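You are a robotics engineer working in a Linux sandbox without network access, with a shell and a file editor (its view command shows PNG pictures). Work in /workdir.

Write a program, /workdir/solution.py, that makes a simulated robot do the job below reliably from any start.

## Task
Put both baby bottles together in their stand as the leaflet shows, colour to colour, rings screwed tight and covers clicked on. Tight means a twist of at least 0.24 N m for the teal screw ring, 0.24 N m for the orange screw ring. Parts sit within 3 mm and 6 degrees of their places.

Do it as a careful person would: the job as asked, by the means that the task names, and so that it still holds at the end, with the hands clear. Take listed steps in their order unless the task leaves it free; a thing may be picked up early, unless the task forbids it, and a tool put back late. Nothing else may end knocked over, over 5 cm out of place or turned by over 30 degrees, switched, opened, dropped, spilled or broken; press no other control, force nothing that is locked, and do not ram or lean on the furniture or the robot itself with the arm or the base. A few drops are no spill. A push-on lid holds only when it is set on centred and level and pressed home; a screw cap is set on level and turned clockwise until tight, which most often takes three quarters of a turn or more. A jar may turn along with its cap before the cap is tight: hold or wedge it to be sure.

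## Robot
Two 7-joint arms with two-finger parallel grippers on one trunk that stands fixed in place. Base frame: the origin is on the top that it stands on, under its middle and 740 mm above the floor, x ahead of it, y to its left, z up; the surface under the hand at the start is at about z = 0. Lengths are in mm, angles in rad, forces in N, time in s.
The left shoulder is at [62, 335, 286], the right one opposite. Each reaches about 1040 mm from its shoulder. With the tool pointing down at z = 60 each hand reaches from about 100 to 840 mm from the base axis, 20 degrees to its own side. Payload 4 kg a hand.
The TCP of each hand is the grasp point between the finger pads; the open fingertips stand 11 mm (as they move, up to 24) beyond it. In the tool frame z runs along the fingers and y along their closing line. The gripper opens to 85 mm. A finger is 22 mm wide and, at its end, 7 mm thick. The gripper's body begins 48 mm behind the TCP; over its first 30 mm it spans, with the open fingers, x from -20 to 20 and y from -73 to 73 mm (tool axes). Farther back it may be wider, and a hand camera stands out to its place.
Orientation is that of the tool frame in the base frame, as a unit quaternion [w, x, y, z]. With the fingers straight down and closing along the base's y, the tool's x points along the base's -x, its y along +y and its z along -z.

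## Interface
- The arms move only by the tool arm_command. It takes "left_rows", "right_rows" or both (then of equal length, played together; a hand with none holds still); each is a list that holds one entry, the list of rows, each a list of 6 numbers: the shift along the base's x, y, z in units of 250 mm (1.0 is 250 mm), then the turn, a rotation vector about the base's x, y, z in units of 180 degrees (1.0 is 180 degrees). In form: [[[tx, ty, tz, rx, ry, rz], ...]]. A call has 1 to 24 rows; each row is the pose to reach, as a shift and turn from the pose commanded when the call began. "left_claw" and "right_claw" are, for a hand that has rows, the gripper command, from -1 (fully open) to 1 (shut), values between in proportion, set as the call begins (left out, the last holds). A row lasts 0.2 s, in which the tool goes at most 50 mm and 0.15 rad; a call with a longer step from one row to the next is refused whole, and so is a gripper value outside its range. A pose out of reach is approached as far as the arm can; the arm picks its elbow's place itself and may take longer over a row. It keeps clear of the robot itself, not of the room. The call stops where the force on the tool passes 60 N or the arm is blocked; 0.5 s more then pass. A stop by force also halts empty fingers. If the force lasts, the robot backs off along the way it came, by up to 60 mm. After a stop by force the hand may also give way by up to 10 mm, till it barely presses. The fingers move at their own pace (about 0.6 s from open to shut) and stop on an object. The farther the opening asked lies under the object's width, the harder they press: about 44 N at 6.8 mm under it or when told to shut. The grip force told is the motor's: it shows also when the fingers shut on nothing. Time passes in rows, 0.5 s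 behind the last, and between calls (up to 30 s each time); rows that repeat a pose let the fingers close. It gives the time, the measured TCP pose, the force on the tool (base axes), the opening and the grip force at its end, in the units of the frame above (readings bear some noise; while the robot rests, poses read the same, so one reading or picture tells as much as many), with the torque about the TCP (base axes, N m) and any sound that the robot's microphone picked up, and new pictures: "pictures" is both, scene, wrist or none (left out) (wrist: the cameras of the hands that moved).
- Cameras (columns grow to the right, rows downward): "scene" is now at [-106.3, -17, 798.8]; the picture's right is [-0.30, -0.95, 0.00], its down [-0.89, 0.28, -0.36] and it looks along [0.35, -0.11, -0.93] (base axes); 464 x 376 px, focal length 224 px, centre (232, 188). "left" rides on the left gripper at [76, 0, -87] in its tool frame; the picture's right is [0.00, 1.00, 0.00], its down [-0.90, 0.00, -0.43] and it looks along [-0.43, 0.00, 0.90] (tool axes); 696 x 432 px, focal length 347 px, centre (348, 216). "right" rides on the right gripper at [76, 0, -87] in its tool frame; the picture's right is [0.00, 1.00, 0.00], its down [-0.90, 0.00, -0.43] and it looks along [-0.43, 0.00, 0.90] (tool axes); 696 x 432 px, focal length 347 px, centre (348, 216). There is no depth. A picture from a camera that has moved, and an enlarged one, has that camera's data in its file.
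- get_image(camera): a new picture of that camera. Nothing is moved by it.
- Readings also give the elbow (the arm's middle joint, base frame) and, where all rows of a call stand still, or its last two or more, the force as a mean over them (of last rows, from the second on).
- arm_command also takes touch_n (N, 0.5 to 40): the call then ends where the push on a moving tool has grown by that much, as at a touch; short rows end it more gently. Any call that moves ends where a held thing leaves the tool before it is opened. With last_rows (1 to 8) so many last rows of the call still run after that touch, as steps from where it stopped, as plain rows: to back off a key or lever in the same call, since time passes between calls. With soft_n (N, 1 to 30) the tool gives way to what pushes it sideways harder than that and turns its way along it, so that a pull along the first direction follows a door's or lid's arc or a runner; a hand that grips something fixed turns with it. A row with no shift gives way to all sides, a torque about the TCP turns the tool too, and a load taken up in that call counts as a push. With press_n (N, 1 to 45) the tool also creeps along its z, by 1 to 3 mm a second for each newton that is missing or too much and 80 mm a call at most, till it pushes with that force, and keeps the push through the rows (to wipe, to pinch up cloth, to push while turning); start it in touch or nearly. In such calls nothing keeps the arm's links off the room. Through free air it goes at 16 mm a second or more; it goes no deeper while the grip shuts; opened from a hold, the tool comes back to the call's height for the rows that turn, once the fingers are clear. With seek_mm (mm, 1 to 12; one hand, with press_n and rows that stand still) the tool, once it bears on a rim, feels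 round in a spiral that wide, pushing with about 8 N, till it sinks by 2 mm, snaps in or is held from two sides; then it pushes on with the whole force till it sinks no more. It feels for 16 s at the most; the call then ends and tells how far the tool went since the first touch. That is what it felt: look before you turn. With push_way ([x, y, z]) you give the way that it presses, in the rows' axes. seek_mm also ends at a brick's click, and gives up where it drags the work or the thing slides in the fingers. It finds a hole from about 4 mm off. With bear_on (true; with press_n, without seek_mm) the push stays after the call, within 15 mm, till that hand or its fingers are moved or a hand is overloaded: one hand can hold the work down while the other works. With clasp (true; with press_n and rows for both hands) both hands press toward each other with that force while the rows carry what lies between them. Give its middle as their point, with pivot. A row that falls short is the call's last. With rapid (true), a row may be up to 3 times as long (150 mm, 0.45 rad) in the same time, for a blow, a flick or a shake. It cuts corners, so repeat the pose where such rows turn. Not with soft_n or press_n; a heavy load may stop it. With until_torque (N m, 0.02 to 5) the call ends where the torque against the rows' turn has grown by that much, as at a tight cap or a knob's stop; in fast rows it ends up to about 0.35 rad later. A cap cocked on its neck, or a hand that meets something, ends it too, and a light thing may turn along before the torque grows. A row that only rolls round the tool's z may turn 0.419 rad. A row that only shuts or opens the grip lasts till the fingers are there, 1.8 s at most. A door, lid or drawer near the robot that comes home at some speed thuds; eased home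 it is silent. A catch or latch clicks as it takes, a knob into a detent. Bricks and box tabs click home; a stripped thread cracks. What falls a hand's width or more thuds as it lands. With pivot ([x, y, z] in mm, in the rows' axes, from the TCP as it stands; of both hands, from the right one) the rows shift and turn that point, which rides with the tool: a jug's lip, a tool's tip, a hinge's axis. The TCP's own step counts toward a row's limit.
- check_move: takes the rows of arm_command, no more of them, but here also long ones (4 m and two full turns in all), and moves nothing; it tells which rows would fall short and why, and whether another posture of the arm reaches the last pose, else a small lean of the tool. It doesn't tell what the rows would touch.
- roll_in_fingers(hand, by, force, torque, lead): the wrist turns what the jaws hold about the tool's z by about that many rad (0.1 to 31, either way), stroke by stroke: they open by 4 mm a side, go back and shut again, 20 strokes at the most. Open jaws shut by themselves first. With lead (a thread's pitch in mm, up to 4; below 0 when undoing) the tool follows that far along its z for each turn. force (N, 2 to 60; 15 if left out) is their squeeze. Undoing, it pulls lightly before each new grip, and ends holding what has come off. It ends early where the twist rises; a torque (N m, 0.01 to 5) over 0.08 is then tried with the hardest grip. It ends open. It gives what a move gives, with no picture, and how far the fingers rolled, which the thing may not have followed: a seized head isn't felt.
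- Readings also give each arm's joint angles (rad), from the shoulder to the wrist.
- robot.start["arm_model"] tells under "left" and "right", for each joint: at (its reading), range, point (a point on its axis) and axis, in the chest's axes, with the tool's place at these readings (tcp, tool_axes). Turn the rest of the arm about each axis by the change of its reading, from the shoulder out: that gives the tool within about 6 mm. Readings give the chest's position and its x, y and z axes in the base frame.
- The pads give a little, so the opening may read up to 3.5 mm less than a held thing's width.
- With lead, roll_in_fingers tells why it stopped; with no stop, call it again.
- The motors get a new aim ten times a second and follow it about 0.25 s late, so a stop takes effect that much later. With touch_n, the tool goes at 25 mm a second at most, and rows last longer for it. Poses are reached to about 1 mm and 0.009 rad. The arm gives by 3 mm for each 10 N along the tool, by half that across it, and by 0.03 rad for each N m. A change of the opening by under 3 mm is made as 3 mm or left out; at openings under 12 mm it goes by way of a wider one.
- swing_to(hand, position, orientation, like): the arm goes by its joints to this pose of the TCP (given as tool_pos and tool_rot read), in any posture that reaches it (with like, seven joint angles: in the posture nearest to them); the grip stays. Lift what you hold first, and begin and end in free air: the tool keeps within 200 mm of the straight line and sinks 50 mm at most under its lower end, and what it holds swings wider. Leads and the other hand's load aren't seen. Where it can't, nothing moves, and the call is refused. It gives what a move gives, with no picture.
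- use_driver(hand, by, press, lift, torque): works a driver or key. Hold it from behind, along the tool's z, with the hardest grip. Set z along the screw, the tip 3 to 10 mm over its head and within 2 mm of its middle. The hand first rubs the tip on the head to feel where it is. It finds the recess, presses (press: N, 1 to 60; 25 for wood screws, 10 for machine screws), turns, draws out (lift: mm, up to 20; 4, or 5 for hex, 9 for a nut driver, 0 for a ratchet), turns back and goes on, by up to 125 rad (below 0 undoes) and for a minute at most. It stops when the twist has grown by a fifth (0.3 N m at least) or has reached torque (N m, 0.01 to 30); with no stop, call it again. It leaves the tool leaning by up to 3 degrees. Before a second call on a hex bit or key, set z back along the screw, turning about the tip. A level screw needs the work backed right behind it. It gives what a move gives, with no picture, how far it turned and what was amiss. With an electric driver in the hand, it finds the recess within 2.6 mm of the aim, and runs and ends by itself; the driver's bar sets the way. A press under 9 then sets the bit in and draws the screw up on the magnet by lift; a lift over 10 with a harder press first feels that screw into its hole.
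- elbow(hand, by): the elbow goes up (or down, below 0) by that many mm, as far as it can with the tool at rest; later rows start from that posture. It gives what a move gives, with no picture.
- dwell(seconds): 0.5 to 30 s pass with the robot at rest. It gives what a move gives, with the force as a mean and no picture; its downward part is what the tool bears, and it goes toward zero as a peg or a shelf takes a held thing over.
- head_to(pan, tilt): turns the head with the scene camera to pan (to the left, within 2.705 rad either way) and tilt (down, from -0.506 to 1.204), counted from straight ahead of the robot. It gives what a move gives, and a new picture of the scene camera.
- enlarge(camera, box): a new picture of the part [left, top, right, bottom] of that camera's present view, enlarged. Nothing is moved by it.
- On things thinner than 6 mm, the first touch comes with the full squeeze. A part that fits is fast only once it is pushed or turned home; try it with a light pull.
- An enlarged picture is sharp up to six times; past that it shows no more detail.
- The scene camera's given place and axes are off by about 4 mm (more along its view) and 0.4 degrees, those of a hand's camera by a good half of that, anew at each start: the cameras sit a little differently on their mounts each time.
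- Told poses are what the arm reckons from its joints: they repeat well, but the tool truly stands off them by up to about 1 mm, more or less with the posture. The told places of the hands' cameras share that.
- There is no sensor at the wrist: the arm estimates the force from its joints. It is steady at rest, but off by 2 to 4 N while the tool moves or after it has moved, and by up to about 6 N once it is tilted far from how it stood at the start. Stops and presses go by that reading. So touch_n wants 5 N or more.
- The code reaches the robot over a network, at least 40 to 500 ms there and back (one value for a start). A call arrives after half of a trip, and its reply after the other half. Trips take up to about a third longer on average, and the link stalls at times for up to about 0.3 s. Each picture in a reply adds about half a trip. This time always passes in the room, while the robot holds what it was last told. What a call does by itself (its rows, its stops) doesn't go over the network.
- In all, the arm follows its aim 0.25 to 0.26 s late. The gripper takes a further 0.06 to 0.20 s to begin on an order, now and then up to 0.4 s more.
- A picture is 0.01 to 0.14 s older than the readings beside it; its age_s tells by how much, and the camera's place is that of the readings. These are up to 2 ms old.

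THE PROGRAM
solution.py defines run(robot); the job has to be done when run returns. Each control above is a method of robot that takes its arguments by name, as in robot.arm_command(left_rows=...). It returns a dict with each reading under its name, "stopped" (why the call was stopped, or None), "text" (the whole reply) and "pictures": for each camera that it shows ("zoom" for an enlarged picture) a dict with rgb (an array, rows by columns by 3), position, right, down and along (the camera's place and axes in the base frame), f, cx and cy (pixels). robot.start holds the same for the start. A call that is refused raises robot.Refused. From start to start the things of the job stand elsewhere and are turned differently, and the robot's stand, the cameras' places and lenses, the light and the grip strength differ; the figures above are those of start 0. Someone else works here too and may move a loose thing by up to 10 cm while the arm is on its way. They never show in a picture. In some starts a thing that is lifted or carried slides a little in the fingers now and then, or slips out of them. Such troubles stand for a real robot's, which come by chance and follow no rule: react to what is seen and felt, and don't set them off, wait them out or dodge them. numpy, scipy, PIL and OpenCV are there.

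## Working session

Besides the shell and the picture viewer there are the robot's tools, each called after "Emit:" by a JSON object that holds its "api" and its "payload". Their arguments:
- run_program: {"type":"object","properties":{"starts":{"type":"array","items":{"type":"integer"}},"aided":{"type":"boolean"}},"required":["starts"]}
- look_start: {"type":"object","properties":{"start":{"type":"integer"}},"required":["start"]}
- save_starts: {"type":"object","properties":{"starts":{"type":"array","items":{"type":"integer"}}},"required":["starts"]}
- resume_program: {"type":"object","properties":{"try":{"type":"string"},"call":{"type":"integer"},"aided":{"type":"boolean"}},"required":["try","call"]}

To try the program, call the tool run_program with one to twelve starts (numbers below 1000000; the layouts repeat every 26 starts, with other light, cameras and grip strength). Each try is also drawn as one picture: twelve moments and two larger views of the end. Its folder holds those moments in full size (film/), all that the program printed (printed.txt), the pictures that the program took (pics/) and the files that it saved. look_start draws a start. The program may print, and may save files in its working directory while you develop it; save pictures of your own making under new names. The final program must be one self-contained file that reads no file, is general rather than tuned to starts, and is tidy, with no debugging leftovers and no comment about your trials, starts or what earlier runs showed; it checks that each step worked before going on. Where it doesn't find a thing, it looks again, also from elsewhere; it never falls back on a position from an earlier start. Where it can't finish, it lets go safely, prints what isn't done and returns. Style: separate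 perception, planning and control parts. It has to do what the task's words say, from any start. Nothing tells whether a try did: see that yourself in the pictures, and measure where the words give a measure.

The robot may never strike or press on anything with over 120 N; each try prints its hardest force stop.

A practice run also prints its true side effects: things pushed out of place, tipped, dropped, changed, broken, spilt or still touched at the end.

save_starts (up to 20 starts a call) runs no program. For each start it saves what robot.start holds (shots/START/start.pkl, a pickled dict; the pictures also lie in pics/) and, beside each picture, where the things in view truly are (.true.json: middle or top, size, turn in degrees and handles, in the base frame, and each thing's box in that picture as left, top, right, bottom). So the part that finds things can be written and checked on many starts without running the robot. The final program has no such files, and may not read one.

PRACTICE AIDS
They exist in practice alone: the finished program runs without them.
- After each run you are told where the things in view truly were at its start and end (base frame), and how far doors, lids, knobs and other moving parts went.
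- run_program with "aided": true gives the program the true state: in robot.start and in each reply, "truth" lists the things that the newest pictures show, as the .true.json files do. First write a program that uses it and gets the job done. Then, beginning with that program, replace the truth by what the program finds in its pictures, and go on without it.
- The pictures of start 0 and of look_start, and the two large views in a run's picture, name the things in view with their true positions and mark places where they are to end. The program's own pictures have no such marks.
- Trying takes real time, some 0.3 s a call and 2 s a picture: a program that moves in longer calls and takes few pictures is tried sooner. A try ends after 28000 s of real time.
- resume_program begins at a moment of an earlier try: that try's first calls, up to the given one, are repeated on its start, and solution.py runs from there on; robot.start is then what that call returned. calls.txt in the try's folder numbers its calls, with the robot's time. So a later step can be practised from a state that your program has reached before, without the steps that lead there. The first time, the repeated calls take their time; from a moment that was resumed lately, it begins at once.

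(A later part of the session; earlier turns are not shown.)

```bash
cd /workdir; ls; ls src dev runs; wc -l src/* dev/*
```

```text
dev
pics
runs
shots
solution.py
src
start0
view
dev:
aid.py
aid_eyes.py
aid_survey.txt
body.py
build_aid.py
common.py
kin0.py
kin1.py
lib0.py
list.py
mont.py
offline.py
ortho.py
t.py
t_plan.py
truth.py

runs:
002_start1
004_start0
005_start0
006_start0
007_start0
008_start10
009_start10
010_start10
011_start10
012_start10
013_start10
014_start10
015_start10
016_start10
017_start10
018_start10
019_start10
020_start1
020_start10

src:
a_geometry.py
b_shapes.py
d_planning.py
e_control.py
f_job.py
   87 src/a_geometry.py
  109 src/b_shapes.py
  481 src/d_planning.py
  121 src/e_control.py
  379 src/f_job.py
   11 dev/aid.py
   69 dev/aid_eyes.py
   26 dev/aid_survey.txt
   22 dev/body.py
    3 dev/build_aid.py
   33 dev/common.py
   16 dev/kin0.py
   77 dev/kin1.py
   29 dev/lib0.py
   10 dev/list.py
   14 dev/mont.py
   13 dev/offline.py
   19 dev/ortho.py
    9 dev/t.py
   20 dev/t_plan.py
    8 dev/truth.py
 1556 total
```

```bash
cd /workdir; cat src/a_geometry.py src/b_shapes.py
```

```text
"""Puts two baby bottles together in their stand.

The file has five parts: geometry and the shapes of the things, perception, planning, control, and the job.
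Lengths are in mm, angles in rad, forces in N. A pose is a 4 x 4 matrix.
"""
from dataclasses import dataclass, replace

import cv2
import numpy as np
from scipy import ndimage
from scipy.spatial.transform import Rotation

# ======================================================================================================================
# Geometry
# ======================================================================================================================

X, Y, Z = np.eye(3)
ORIGIN = np.zeros(3)


def unit(v):
    v = np.asarray(v, float)
    return v / np.maximum(np.linalg.norm(v, axis=-1, keepdims=True), 1e-12)


def rot_about(axis, angle):
    """Rotation matrices about one unit axis, for an angle or an array of angles."""
    x, y, z = axis
    k = np.array([[0, -z, y], [z, 0, -x], [-y, x, 0.0]])
    angle = np.asarray(angle, float)[..., None, None]
    return np.eye(3) + np.sin(angle) * k + (1 - np.cos(angle)) * (k @ k)


def frame(pos=ORIGIN, rot=np.eye(3)):
    pos, rot = np.asarray(pos, float), np.asarray(rot, float)
    pose = np.zeros(np.broadcast_shapes(pos.shape[:-1], rot.shape[:-2]) + (4, 4))
    pose[..., :3, :3], pose[..., :3, 3], pose[..., 3, 3] = rot, pos, 1
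    return pose


def turn(axis, angle):
    return frame(ORIGIN, rot_about(axis, angle))


def moved(pose, shift):
    return frame(pose[..., :3, 3] + shift, pose[..., :3, :3])


def backed(tool, distance):
    """A tool pose drawn back along its fingers."""
    return moved(tool, -distance * tool[..., :3, 2])


def apply(pose, points):
    return points @ np.swapaxes(pose[..., :3, :3], -1, -2) + pose[..., None, :3, 3]


def along(pos, axis):
    """The pose with z along the axis and y level."""
    axis = unit(axis)
    side = unit(np.cross(Z, axis)) if abs(axis[2]) < 0.99999 else Y
    side = unit(side - axis * (side @ axis))
    return frame(pos, np.c_[np.cross(side, axis), side, axis])


def tilt_of(pose):
    return float(np.arccos(np.clip(pose[2, 2], -1, 1)))


def distance(a, b):
    return float(np.linalg.norm(a[:3, 3] - b[:3, 3]))


def circle(radius, height, x=0.0, y=0.0, count=48):
    angle = np.linspace(0, 2 * np.pi, count, endpoint=False)
    return np.c_[x + radius * np.cos(angle), y + radius * np.sin(angle), np.full(count, float(height))]


def lathe(*profile, x=0.0):
    """Points of a convex body of revolution, from pairs of radius and height."""
    return np.concatenate([circle(radius, height, x) for radius, height in profile])


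def box(xs, ys, zs):
    return np.array([(x, y, z) for x in xs for y in ys for z in zs], float)


# ======================================================================================================================
# The things. Each is a union of convex pieces, with its origin in the middle of its lower end and z along its axis.
# ======================================================================================================================

COLOURS = ("teal", "orange")
WELLS = {"teal": -48.0, "orange": 48.0}  # along the stand's x, which points to its rounder end
ORDER = ("bottle", "vent", "teat", "ring", "cover")

PLATE = np.concatenate([circle(r, h, x, y) for h in (0, 6) for r, x, s in ((20, -70, 22), (40, 50, 2)) for y in (s, -s)])
SHAPES = {
    "stand": [PLATE] + [lathe((32.5, 6), (32.5, 34), x=x) for x in WELLS.values()],
    "bottle": [lathe((25, 0), (27, 3), (27, 78), (26.3, 84.5), (20.2, 90.3)), lathe((20.4, 90.3), (20.4, 106.3))],
    "vent": [lathe((3.5, 0), (3.5, 70)), lathe((3.5, 70), (14.5, 85.5), (16, 88.5), (16, 91.5)),
             lathe((19.2, 91.5), (19.2, 94)), lathe((8.5, 94), (8.5, 103), (7, 106))],
    "teat": [lathe((19.2, 0), (19.2, 2.5)), lathe((14.8, 2.5), (14.8, 8.5), (13, 14.5), (6, 20)),
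             lathe((5.2, 20), (5.7, 31), (5.3, 33.3), (3, 35.7))],
    "ring": [lathe((26.5, 0), (26.5, 8.5)), lathe((24.2, 8.5), (24.2, 18.4), (22.3, 20.4))],
    "cover": [lathe((26.7, 0), (26.7, 15), (26, 25), (24.7, 30), (20.5, 41), (14, 45.5), (4, 47))],
    "holder": [lathe((30, 0), (30, 5)), lathe((8, 5), (8, 66))],
    "leaflet": [np.r_[box((-210, 210), (-96, 96), (0,)), box((-210, 210), (0,), (265,))]],
}


@dataclass(frozen=True)
class Fitting:
    """How a kind of part is gripped and where it goes."""
    seat: float  # height of its origin above the table when it is set on
    entry: float  # how far it is lowered into or over what lies under it
    grip_at: float  # height on the part of the lowest point of the fingers
    width: float  # its width there
    squeeze: float  # the opening asked to hold it
    leans: tuple  # angles between the fingers and its axis, the best first


UPRIGHT_LEANS = (0, 0.3, -0.3, 0.6, -0.6, 0.8, 0.95, 1.1)
FITTINGS = {
    "bottle": Fitting(7, 28, 91.5, 40.4, 35, UPRIGHT_LEANS),
    "vent": Fitting(21, 94, 94.8, 17, 12.5, (-0.7, -0.55, -0.9, -0.4)),
    "teat": Fitting(115, 13, 3.5, 29.6, 26.6, UPRIGHT_LEANS),
    "ring": Fitting(106, 46, 1.5, 53, 47, UPRIGHT_LEANS),
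    "cover": Fitting(109.5, 43, 2.5, 53.4, 51.5, UPRIGHT_LEANS),
}
RING_TIGHT = 100.4  # height of a ring that is screwed home
RING_LEDGE = 8.5


@dataclass(eq=False)
class Thing:
    kind: str
    pose: np.ndarray
    colour: str = None
    well: str = None  # the colour of the well in which it is mounted

    def pieces(self):
        return [apply(self.pose, piece) for piece in SHAPES[self.kind]]

    def middle(self):
        return apply(self.pose, np.concatenate(SHAPES[self.kind]).mean(axis=0)[None])[0]

    def __str__(self):
        return f"{self.colour} {self.kind}" if self.colour else self.kind


class World:
    """What is known of the table: its things, and its edges that may have a wall."""

    def __init__(self):
        self.things = []
        self.edges = []  # (outward normal, offset, may have a wall)

    def all(self, kind):
        return [thing for thing in self.things if thing.kind == kind]

    def loose(self, kind, colour):
        return [thing for thing in self.all(kind) if not thing.well and thing.colour in (None, colour)]

    def mounted(self, well):
        return [thing for thing in self.things if thing.well == well]

    def seat(self, kind, well):
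        """The pose at which a part is set on."""
        stack = self.mounted(well)
        if stack:
            x, y = max(stack, key=lambda thing: ORDER.index(thing.kind)).pose[:2, 3]
        else:
            x, y, _ = apply(self.all("stand")[0].pose, WELLS[well] * X[None])[0]
        return frame([x, y, FITTINGS[kind].seat])


def finger_tip(width):
    """How far the fingertips stand beyond the TCP."""
    return 24.3 - 57.15 * (1 - np.sqrt(1 - (width / 114.3 - 0.1) ** 2))


def gripper_pieces(width):
    """The hand in the tool frame, as groups of balls (x, y, z, radius)."""
    tip, half = finger_tip(width), width / 2
    crank = 0.58 - np.arcsin((half - 5.7) / 57.15)
    pivot = np.array([half + 7.5, tip - 44.5])
    heel, knuckle = pivot + (18, -6.5), np.array([30.6 + 31.7 * np.cos(crank), -83.5 + 31.7 * np.sin(crank)])
    pad = [(x, half + y, tip - z, r) for x in (-7, 7) for y, z, r in ((3.6, 4, 3.6), (4, 13, 4), (5, 23, 5), (6, 33, 6))]
    links = [(x, *(a + t * (b - a)), 9) for x in (-6, 6)
             for a, b, steps in ((heel, knuckle, (0, 0.5, 1)), (pivot, np.array([13.2, -77.5]), (0, 0.4))) for t in steps]
    body = [(0, 16, -68, 20), (0, -16, -68, 20), (0, 0, -105, 39), (0, 0, -140, 40), (0, 0, -195, 46), (0, 0, -250, 48),
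            (-42, 0, -90, 16), (-42, 0, -114, 16), (81, 0, -99, 25), (60, 20, -146, 29), (60, -20, -146, 29)]
    mirror = np.array([1, -1, 1, 1])
    return [np.array(pad), pad * mirror, np.array(links), links * mirror, np.array(body, float)]
```

```bash
cd /workdir; cat src/d_planning.py
```

```text
# ======================================================================================================================
# Planning: arm model, clearance, paths and grasps
# ======================================================================================================================

DOWN = frame(ORIGIN, np.diag([-1.0, 1, -1]))  # the fingers straight down
SPINS = np.linspace(0, 2 * np.pi, 24, endpoint=False)
HOVER = 70  # how far the hand stands back to look at what it is about to reach for
DIRECTIONS = np.concatenate([circle(np.cos(e), np.sin(e), count=16) for e in np.radians([-68, -45, -20, 0, 20, 45, 68])]
                            + [[Z, -Z]])


class ArmModel:
    """Kinematics of one arm, for many postures at once."""

    def __init__(self, model, chest):
        rot, shift, points, axes = np.eye(3), np.array(chest, float), [], []
        for at, point, axis in zip(model["at"], np.array(model["point"]), unit(model["axis"])):
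            points.append(rot @ point + shift)
            axes.append(rot @ axis)
            back = rot_about(axis, -at)
            shift = shift + rot @ (point - back @ point)
            rot = rot @ back
        self.points, self.axes = np.array(points), np.array(axes)
        self.tcp = rot @ model["tcp"] + shift
        self.tool = Rotation.from_matrix(rot @ np.array(model["tool_axes"]).T).as_matrix()
        self.low, self.high = np.array(model["range"]).T
        self.signs = np.sign(self.axes.sum(axis=1))
        self.shoulder = np.r_[self.points[0, :2], self.points[1, 2]]
        self.upper, self.fore, self.hand = np.diff(np.r_[self.points[[1, 3, 5], 2], self.tcp[2]])

    def forward(self, q):
        """The tool poses, and a point on each joint's axis with that axis."""
        q = np.atleast_2d(q)
        rot, shift = np.tile(np.eye(3), (len(q), 1, 1)), np.zeros((len(q), 3))
        points, axes = np.empty((len(q), 7, 3)), np.empty((len(q), 7, 3))
        for j in range(7):
            points[:, j] = rot @ self.points[j] + shift
            axes[:, j] = rot @ self.axes[j]
            rot = rot @ rot_about(self.axes[j], q[:, j])
            shift = points[:, j] - rot @ self.points[j]
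        return frame(rot @ self.tcp + shift, rot @ self.tool), points, axes

    def follow(self, q, goal, rounds=4):
        """The postures next to q that reach the goals, and by how much they miss them."""
        q = np.array(np.atleast_2d(q))
        for left in range(rounds, -1, -1):
            tool, points, axes = self.forward(q)
            twist = np.cross(tool[:, :3, :3], goal[..., :3, :3], axis=-2).sum(axis=-1) / 2
            miss = np.c_[goal[..., :3, 3] - tool[:, :3, 3], 300 * twist]
            if left:
                jac = np.concatenate([np.cross(axes, tool[:, None, :3, 3] - points), 300 * axes], axis=2)
                gram = jac.transpose(0, 2, 1) @ jac + 60 * np.eye(6)
                q += np.clip((jac @ np.linalg.solve(gram, miss[..., None]))[..., 0], -0.3, 0.3)
        return q, np.linalg.norm(miss, axis=1)

    def postures(self, goals, swivels=(0, -0.45, 0.45, -0.9, 0.9)):
        """Postures that reach the goals with the elbow swivelled out of its highest place; with each its goal's index."""
        line = goals[:, :3, 3] - self.hand * goals[:, :3, 2] - self.shoulder
        far = np.linalg.norm(line, axis=1)
        bend = np.arccos(np.clip((far**2 - self.upper**2 - self.fore**2) / (2 * self.upper * self.fore), -1, 1))
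        near = np.flatnonzero((bend > 0.2) & (bend < self.high[3]))
        index, swivel, back, flip = (g.ravel() for g in np.meshgrid(near, swivels, (1, -1), (1, -1), indexing="ij"))
        line, far, bend = line[index], far[index], bend[index]
        out = unit(line)
        up = unit(Z - out[:, 2:] * out)
        lift = np.arcsin(self.fore * np.sin(bend) / far)[:, None]
        side = np.cos(swivel)[:, None] * up + np.sin(swivel)[:, None] * np.cross(out, up)
        upper = np.cos(lift) * out + np.sin(lift) * side
        q1, q2 = np.arctan2(back * upper[:, 1], back * upper[:, 0]), back * np.arccos(np.clip(upper[:, 2], -1, 1))
        rot = rot_about(Z, q1) @ rot_about(Y, q2)
        fore = np.einsum("nji,nj->ni", rot, line - self.upper * upper)
        q3 = np.arctan2(fore[:, 1], fore[:, 0])
        m = (rot @ rot_about(Z, q3) @ rot_about(Y, bend)).transpose(0, 2, 1) @ goals[index, :3, :3] @ self.tool.T
        q5, q6 = np.arctan2(flip * m[:, 1, 2], flip * m[:, 0, 2]), flip * np.arccos(np.clip(m[:, 2, 2], -1, 1))
        q7 = np.arctan2(flip * m[:, 2, 1], -flip * m[:, 2, 0])
        q = np.c_[q1, q2, q3, bend, q5, q6, q7] * self.signs
        keep = (self.room(q) > 0.03) & (np.abs(q1) < 2.4) & (np.abs(q3) < 2.2)
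        index = index[keep]
        q, miss = self.follow(q[keep], goals[index])
        return index[miss < 1], q[miss < 1]

    def room(self, q):
        """The least angle that any joint has left to its end."""
        return np.minimum(q - self.low, self.high - q).min(axis=-1)

    def awkwardness(self, q):
        """Grows near the joints' ends and near postures in which a straight move needs fast joints."""
        def under(limit, value):
            return np.maximum(0, 1 - value / limit)
        return 3 * under(0.45, self.room(q)) + 2 * under(0.7, q[:, 3]) + 2 * under(0.45, np.abs(q[:, 5]))

    def balls(self, q, hand):
        """Centres and radii of balls that cover the upper arm (4), the forearm (5) and the given hand."""
        tool, points, _ = self.forward(q)
        shoulder, elbow, wrist = (points[:, j, None] for j in (1, 3, 5))
        upper = shoulder + np.array([0.3, 0.53, 0.77, 1])[:, None] * (elbow - shoulder)
        fore = elbow + np.linspace(0.2, 1, 5)[:, None] * (wrist - elbow)
        centres = np.concatenate([upper, fore, apply(tool, hand[:, :3])], axis=1)
        return centres, np.r_[56, 56, 56, 63, 54, 52, 50, 50, 55, hand[:, 3]]


class Solid:
    """A convex obstacle, with the gap that close work needs from it and the gap that a path should keep."""

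    def __init__(self, points, radius=0.0, rot=np.eye(3), need=3.0, wish=35.0):
        self.normals = DIRECTIONS @ rot.T
        self.offsets = (points @ self.normals.T).max(axis=0) + radius
        self.centre = (points.min(axis=0) + points.max(axis=0)) / 2
        self.size = np.linalg.norm(points - self.centre, axis=1).max() + radius
        self.need, self.wish = need, wish

    @classmethod
    def rod(cls, start, end, radius, need):
        return cls(np.array([start, end], float), radius, along(start, np.subtract(end, start))[:3, :3], need, need + 20)

    def gaps(self, centres, radii):
        offset = centres - self.centre
        gaps = np.sqrt(np.einsum("nsi,nsi->ns", offset, offset)) - self.size - radii
        rows, columns = np.nonzero(gaps < self.wish + 10)
        gaps[rows, columns] = (centres[rows, columns] @ self.normals.T - self.offsets).max(axis=1) - radii[columns]
        return gaps.min(axis=1)


@dataclass
class Wall:
    """All that lies beyond a plane."""
    normal: np.ndarray
    offset: float
    need: float
    wish: float

    def gaps(self, centres, radii):
        return (self.offset - centres @ self.normal - radii).min(axis=1)


MAST = [Solid(lathe((52, 0), (52, 35)), need=10, wish=30), Solid(box((-130, 72), (-30, 30), (35, 115)), need=12),
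        Solid.rod((0, 0, 100), (-150, 0, 700), 28, 25), Solid.rod((-150, 0, 800), (-150, 0, 830), 110, 25)]


def hand_balls(width, load=None):
    """Balls that cover the hand, and points of the load, which is a thing whose pose is in the tool frame."""
    balls = gripper_pieces(width)
    if load:
        points = np.concatenate(load.pieces())[::8]
        balls.append(np.c_[points, np.zeros(len(points))])
    return np.concatenate(balls)


class Space:
    """The free space of one arm."""

    def __init__(self, arm, world, other, other_q, close=(), absent=()):
        """The hand may brush the things in close; those in absent are left out."""
        self.arm = arm
        self.solids = [Wall(-Z, 0, 0.3, 40)] + MAST
        self.solids += [Wall(normal, offset, 5, 25) for normal, offset, walled in world.edges if walled]
        for thing in world.things:
            if thing not in absent:
                need = -2.5 if thing in close else 12 if thing.kind == "leaflet" else 3
                self.solids += [Solid(piece, rot=thing.pose[:3, :3], need=need) for piece in thing.pieces()]
        self.column = Solid.rod(arm.shoulder * (1, 1, 0), arm.shoulder, 55, 12)
        self.solids.append(Solid.rod(other.shoulder * (1, 1, 0), other.shoulder, 60, 15))
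        tool, points, _ = (value[0] for value in other.forward(other_q))
        joints = [other.shoulder, points[3], points[5], backed(tool, 195)[:3, 3]]
        self.solids += [Solid.rod(a, b, radius, 15) for a, b, radius in zip(joints, joints[1:], (62, 56, 50))]
        *fingers, body = gripper_pieces(66)
        self.solids += [Solid(apply(tool, group[:, :3]), group[:, 3].max(), tool[:3, :3], 6, 20)
                        for group in fingers + list(body[:, None])]
        self.need = np.array([solid.need for solid in self.solids] + [self.column.need, 12])
        self.wish = np.array([solid.wish for solid in self.solids] + [self.column.wish, 30])

    def gaps(self, q, hand):
        """For each posture, the gaps to all obstacles and to the arm itself."""
        centres, radii = self.arm.balls(q, hand)
        own = np.linalg.norm(centres[:, :3, None] - centres[:, None, 9:], axis=3) - radii[:3, None] - radii[9:]
        gaps = [solid.gaps(centres, radii) for solid in self.solids]
        return np.stack(gaps + [self.column.gaps(centres[:, 5:], radii[5:]), own.min(axis=(1, 2))], axis=1)

    def spare(self, q, hand):
        """The least gap beyond what is needed, the table aside, or below 0 where the arm meets something."""
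        spare = self.gaps(q, hand) - self.need
        return np.where(spare[:, 0] < 0, spare[:, 0], spare[:, 1:].min(axis=1))

    def hand_fits(self, tools, hand):
        centres = apply(tools, hand[:, :3])
        return np.all([solid.gaps(centres, hand[:, 3]) > solid.need for solid in self.solids], axis=0)

    def track(self, q, starts, goals, hand):
        """Follows straight moves of the tool. Gives the last postures and a cost, which is infinite where it fails."""
        q, cost = q.copy(), np.zeros(len(q))
        shift = goals[:, :3, 3] - starts[:, :3, 3]
        steps = int(np.linalg.norm(shift, axis=1).max(initial=0) // 36) + 1
        for step in range(1, steps + 1):
            live = np.flatnonzero(np.isfinite(cost))
            after, miss = self.arm.follow(q[live], moved(goals[live], shift[live] * (step / steps - 1)), 3)
            smooth = (miss < 1.5) & (np.abs(after - q[live]).max(axis=1, initial=0) < 0.45)
            cost[live] = np.maximum(cost[live], np.where(smooth, self.cost(after, hand), np.inf))
            q[live] = after
        return q, cost

    def cost(self, q, hand):
        spare = self.spare(q, hand)
        cost = self.arm.awkwardness(q) + 2 * np.maximum(0, 1 - spare / 15)
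        return np.where((spare > 0) & (self.arm.room(q) > 0.07), cost, np.inf)

    def options(self, tools, hand, ways):
        """Postures at the tool poses from which each way, a list of (poses, hand), can be followed.

        Gives the index of the pose, the cost, and the postures at the end of each way."""
        fits = np.flatnonzero(self.hand_fits(tools, hand))
        index, q = self.arm.postures(tools[fits])
        index, ends = fits[index], []
        cost = self.cost(q, hand)
        for way in ways:
            starts, end = tools, q
            for goals, way_hand in way:
                keep = np.isfinite(cost)
                index, cost, q, end, ends = index[keep], cost[keep], q[keep], end[keep], [e[keep] for e in ends]
                end, way_cost = self.track(end, starts[index], goals[index], way_hand)
                cost, starts = np.maximum(cost, way_cost), goals
            ends.append(end)
        keep = np.isfinite(cost)
        cost = cost + 0.3 * np.abs(q[:, 2])
        return index[keep], cost[keep], [end[keep] for end in ends]

    def path(self, start, goal, hand, rng):
        """Postures between which the joints can move in straight lines from start to goal, or None."""
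        at_ends = self.gaps(np.array([start, goal]), hand).min(axis=0)
        for wish in (self.wish, (self.wish + self.need) / 2):
            limit = np.minimum(wish, at_ends - np.clip(0.25 * (at_ends - self.need), 1.5, None))

            def advance(a, b):
                """The farthest free posture on the line from a to b."""
                steps = np.linspace(a, b, int(np.abs(b - a) @ (40, 40, 30, 30, 18, 18, 6) / 1.5) + 2)
                blocked = np.flatnonzero((self.gaps(steps[1:], hand) < limit).any(axis=1))
                return steps[blocked[0]] if len(blocked) else b

            way = self.connect(start, goal, advance, rng)
            if way:
                return self.shorten(way, advance, rng)
        return None

    def connect(self, start, goal, advance, rng):
        """Grows a tree of postures from each end until the two meet."""
        if advance(start, goal) is goal:
            return [start, goal]
        trees = [[start]], [[goal]]
        for attempt in range(250):
            own, other = trees[attempt % 2], trees[1 - attempt % 2]
            aim = start + rng.random() * (goal - start) + rng.normal(0, 0.3 + attempt / 200, 7)
            aim[1] *= rng.random()
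            aim = np.clip(aim, self.arm.low + 0.15, self.arm.high - 0.15)
            branch = min(own, key=lambda b: np.abs(b[-1] - aim).sum())
            new = branch[-1] + 0.85 * (advance(branch[-1], aim) - branch[-1])
            if np.abs(new - branch[-1]).max() > 0.05:
                own.append(branch + [new])
                meet = min(other, key=lambda b: np.abs(b[-1] - new).sum())
                if advance(meet[-1], new) is new:
                    way = own[-1] + meet[::-1]
                    return way if own is trees[0] else way[::-1]
        return None

    def shorten(self, way, advance, rng):
        def free(a, b):
            return advance(a, b) is b
        for _ in range(12):
            for i in range(len(way) - 2, 0, -1):
                before, after = way[i - 1], way[i + 1]
                nearer = way[i] + (before + rng.random() * (after - before) - way[i]) * rng.uniform(0.2, 0.6, 7)
                if free(before, after):
                    del way[i]
                elif free(before, nearer) and free(nearer, after):
                    way[i] = nearer
        return [q for a, b in zip(way, way[1:]) for q in self.split(a, b)]

    def split(self, a, b):
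        """Cuts a joint move into swings in which the tool keeps near a straight line."""
        places = self.arm.forward(np.linspace(a, b, 13))[0][:, :3, 3]
        stray = np.linalg.norm(places - np.linspace(places[0], places[-1], 13), axis=1).max()
        if stray < 130 and places[:, 2].min() > places[[0, -1], 2].min() - 25:
            return [b]
        return self.split(a, (a + b) / 2) + self.split((a + b) / 2, b)


@dataclass
class Grasp:
    side: str
    tool: np.ndarray  # the tool's pose in the part's frame, as the part lies
    hold: np.ndarray  # the part's pose in the tool frame, once it is held
    opening: float
    squeeze: float
    posture: np.ndarray = None  # at the hover pose
    lifted: np.ndarray = None  # the posture after the lift
    lift: float = 0.0
    cost: float = 0.0
    key: tuple = ()


def pinch(height, width, lean, spin=0.0):
    """The tool's pose in a part's frame, with the lowest point of the pads on the part's axis at the given height."""
    corner = 6 * np.clip(-lean / 0.45, -1, 1)
    drop = 5 + (6 - abs(corner)) * abs(np.sin(lean))
    return frame((height + drop) * Z) @ turn(Z, spin) @ turn(Y, lean) @ DOWN @ frame([-corner, 0, 5 - finger_tip(width)])


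class Planner:
    """Chooses hands, grasps and postures. It moves nothing."""

    def __init__(self, arms, world, postures):
        self.arms, self.world, self.postures = arms, world, postures
        self.rng = np.random.default_rng(1)
        self.failed = set()  # keys of grasps that the robot could not carry out

    def other(self, side):
        return next(name for name in self.arms if name != side)

    def space(self, side, other_q=None, **kinds):
        other = self.other(side)
        other_q = self.postures(other) if other_q is None else other_q
        return Space(self.arms[side], self.world, self.arms[other], other_q, **kinds)

    def free_space(self, side, **kinds):
        """The space of an arm while the other one rests."""
        return self.space(side, self.rest(self.other(side)), **kinds)

    def rest(self, side):
        """A raised posture that is out of the other arm's way and out of the head camera's view."""
        arm = self.arms[side]
        q = np.array([[swing, 0.05, 0, 0.9, 0, 0.5, 0] for swing in (0, 0.3, -0.3, 0.6, -0.6)]) * arm.signs
        centres, radii = arm.balls(q, hand_balls(85))
        gaps = [Wall(normal, offset, 0, 0).gaps(centres[:, 4:], radii[4:]) for normal, offset, walled in self.world.edges if walled]
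        q = q[np.argmax(np.min(gaps + [np.full(len(q), 30)], axis=0))]
        q[6] = self.postures(side)[6]
        return q

    def effort(self, side, q):
        return 0.35 * np.abs(q - self.postures(side)).max(axis=-1)

    def ways_to_grip(self, part):
        """Groups of grasps from which the part can be mounted; within a group they differ by a spin about its axis."""
        fit = FITTINGS[part.kind]
        for rank, lean in enumerate(fit.leans):
            tools = np.array([pinch(fit.grip_at, fit.width, lean, spin) for spin in SPINS])
            level = np.abs((part.pose @ tools)[:, 2, 1])
            yield lean, tools, np.linalg.inv(tools[0]), 0.45 * rank + 6 * level, fit.width + 20, fit.squeeze

    def ways_to_fetch(self, part):
        """Grasps that are only good for moving the part over the table. A lying vent is taken by its tube, which the
        closing fingers swing into line."""
        if part.kind == "vent" and tilt_of(part.pose) > 1:
            spot = apply(part.pose, 40 * Z[None])[0]
            heading = np.arctan2(part.pose[1, 2], part.pose[0, 2])
            for lean in (0, 0.5, 0.8, 1.0, 1.15):
                for spin in (0, np.pi):
                    skews = np.linspace(-1, 1, 13)
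                    tools = frame(spot * (1, 1, 0)) @ np.array([pinch(2.5, 7, lean, heading + spin + s) for s in skews])
                    hold = np.linalg.inv(tools[6]) @ part.pose
                    yield (lean, spin), np.linalg.inv(part.pose) @ tools, hold, 1 + lean + 3 * np.abs(skews), 48, 2

    def picks(self, side, part, ways, count=40):
        """For each group of grasps, those that the arm can reach and lift from, the best first."""
        space = self.free_space(side, close=[part] + self.world.mounted(part.well or ""))
        for name, tools, hold, costs, opening, squeeze in ways:
            world_tools, hand = part.pose @ tools, hand_balls(opening)
            for lift in (max(110, 50 + FITTINGS[part.kind].entry), 60)[:1 if part.well else 2]:
                index, cost, (hover, lifted) = space.options(
                    world_tools, hand, [[(backed(world_tools, HOVER), hand)], [(moved(world_tools, lift * Z), hand)]])
                if len(index):
                    break
            cost = cost + costs[index] + self.effort(side, hover)
            grasps = [Grasp(side, tools[index[i]], hold, opening, squeeze, hover[i], lifted[i], lift, cost[i],
                            (part, side, name, index[i])) for i in np.argsort(cost)]
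            grasps = [grasp for grasp in grasps if grasp.key not in self.failed][:count]
            if grasps:
                yield grasps

    def places(self, side, part, hold, goal, entry, well=None):
        """Ways to set a held part down at the goal, turned at will about the vertical.

        Gives the tool poses, their costs and the postures from which the hand looks before it goes down."""
        space = self.free_space(side, close=self.world.mounted(well or ""), absent=[part])
        width = FITTINGS[part.kind].width
        hand, loaded = hand_balls(width + 14), hand_balls(width, Thing(part.kind, hold))
        tools = frame(goal[:3, 3]) @ turn(Z, SPINS) @ frame(ORIGIN, goal[:3, :3]) @ np.linalg.inv(hold)
        above = moved(tools, (entry + 12) * Z)
        index, cost, (look,) = space.options(tools, hand, [[(above, hand), (backed(above, HOVER), loaded)]])
        return tools[index], cost, look

    def direct(self, part, well):
        """The best grasp with which one arm can both take the part and mount it, or None."""
        best, goal = None, self.world.seat(part.kind, well)
        for side in self.arms:
            idle = 0.8 * (np.abs(self.postures(side) - self.rest(side)).max() < 0.2)
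            ways = (way for way in self.ways_to_grip(part) if not best or way[3].min() + idle < best.cost - 1)
            for grasps in self.picks(side, part, ways):
                _, costs, looks = self.places(side, part, grasps[0].hold, goal, FITTINGS[part.kind].entry, well)
                for grasp in grasps if len(costs) else ():
                    grasp.cost += idle + (costs + 0.35 * np.abs(looks - grasp.lifted).max(axis=1)).min()
                    best = grasp if not best or grasp.cost < best.cost else best
        return best

    def free_spots(self, part, side):
        """Clear places on the table for the part, the handiest first."""
        spots = np.array([(x, y, 0.0) for x in range(120, 800, 30) for y in range(-600, 601, 30)])
        solids = self.free_space(side, absent=[part]).solids[1:]
        clear = np.min([solid.gaps(spots[:, None] + 20 * Z, np.zeros(1)) for solid in solids]
                       + [offset - spots @ normal - 40 for normal, offset, _ in self.world.edges], axis=0)
        reach = np.array([np.linalg.norm((spots - arm.shoulder)[:, :2], axis=1) for arm in self.arms.values()])
        cost = np.abs(reach - 430).max(axis=0) / 100 + np.maximum(0, 110 - clear) / 15 + self.rng.random(len(spots))
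        return spots[clear > 60][np.argsort(cost[clear > 60])]

    def set_down(self, side, part, hold, lying, well=None):
        """A place on the table for a held part, tilted like the pose lying; with a well, one from which it can be
        mounted there. Gives the tool pose and the posture above it, or None."""
        middle = replace(part, pose=lying).middle() * (1, 1, 0)
        for spot in self.free_spots(part, side)[:8]:
            goal = moved(lying, spot - middle)
            pivot = frame(np.linalg.inv(goal)[:3] @ np.r_[spot, 1])
            tools, costs, looks = self.places(side, part, hold @ pivot, goal @ pivot, 30)
            for i in np.argsort(costs + self.effort(side, looks))[:12:4]:
                before, part.pose = part.pose, tools[i] @ hold
                good = not well or self.direct(part, well)
                part.pose = before
                if good:
                    return tools[i], looks[i]
        return None

    def relay(self, part, well):
        """A grasp with which the part can be moved to a handier place, or None."""
        ways = list(self.ways_to_grip(part)) + list(self.ways_to_fetch(part))
        grasps = [group[0] for side in self.arms for group in self.picks(side, part, ways)]
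        for grasp in sorted(grasps, key=lambda g: g.cost)[:4]:
            if self.set_down(grasp.side, part, grasp.hold, part.pose, well):
                return grasp
        return None

    def from_above(self, thing, height, width, opening):
        """For each arm, the postures that bring the fingertips straight down to a height on a mounted thing.

        Gives the side, the tool pose and the posture above it, the best first."""
        tools = frame(thing.pose[:3, 3]) @ np.array([pinch(height, width, 0, spin) for spin in SPINS])
        hand, found = hand_balls(opening), []
        for side in self.arms:
            space = self.free_space(side, close=self.world.mounted(thing.well))
            index, cost, (above,) = space.options(tools, hand, [[(moved(tools, 50 * Z), hand)]])
            found += zip(cost + self.effort(side, above), [side] * len(index), tools[index], above)
        return [option[1:] for option in sorted(found, key=lambda option: option[0])]

    def free_roll(self, side, q, well, other_q=None):
        """How far the wrist can roll from q, against the clock and with it, as seen from above."""
        arm, angles = self.arms[side], np.arange(0, 5.6, 0.1)
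        space = self.space(side, other_q, close=self.world.mounted(well))
        clockwise = -np.sign(arm.forward(q)[2][0, 6, 2])
        free = []
        for way in (-clockwise, clockwise):
            rolled = q + np.outer(way * angles, np.eye(7)[6])
            good = (space.spare(rolled, hand_balls(64)) > 0) & (np.abs(rolled[:, 6]) < max(2.65, abs(q[6]) + 0.01))
            free.append(angles[max(0, np.argmin(np.r_[good, False]) - 1)])
        return free

    def steadying(self, side, bottle, turner_q):
        """A grasp of a mounted bottle from the side while the other hand is on its ring, or None.

        Gives the tool pose, the poses that lead to it, the posture at the first of them and the other wrist's roll."""
        turner = self.other(side)
        tools = frame(bottle.pose[:3, 3] + 58 * Z) @ np.array([
            turn(Z, spin) @ turn(Y, lean) @ DOWN @ frame(-6 * Z) for lean in (1.45, 1.25, 1.0, -1.0) for spin in SPINS])
        near = backed(tools, 62)
        far, hand = moved(near, 70 * Z), hand_balls(70)
        back, forth = self.free_roll(turner, turner_q, bottle.well, self.rest(side))
        clockwise = -np.sign(self.arms[turner].forward(turner_q)[2][0, 6, 2]) * np.eye(7)[6]
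        found = []
        for roll in np.arange(-back, forth - 0.75, 0.6):
            space, later = (self.space(side, turner_q + (roll + extra) * clockwise, close=[bottle]) for extra in (0, 0.7))
            fits = np.flatnonzero(later.hand_fits(tools, hand))
            index, cost, (outside,) = space.options(tools[fits], hand, [[(near[fits], hand), (far[fits], hand)]])
            cost = cost + self.effort(side, outside) + 0.1 * abs(roll)
            found += [(c, tools[i], [far[i], near[i]], q, roll) for c, i, q in zip(cost, fits[index], outside)]
        return min(found, key=lambda option: option[0])[1:] if found else None
```

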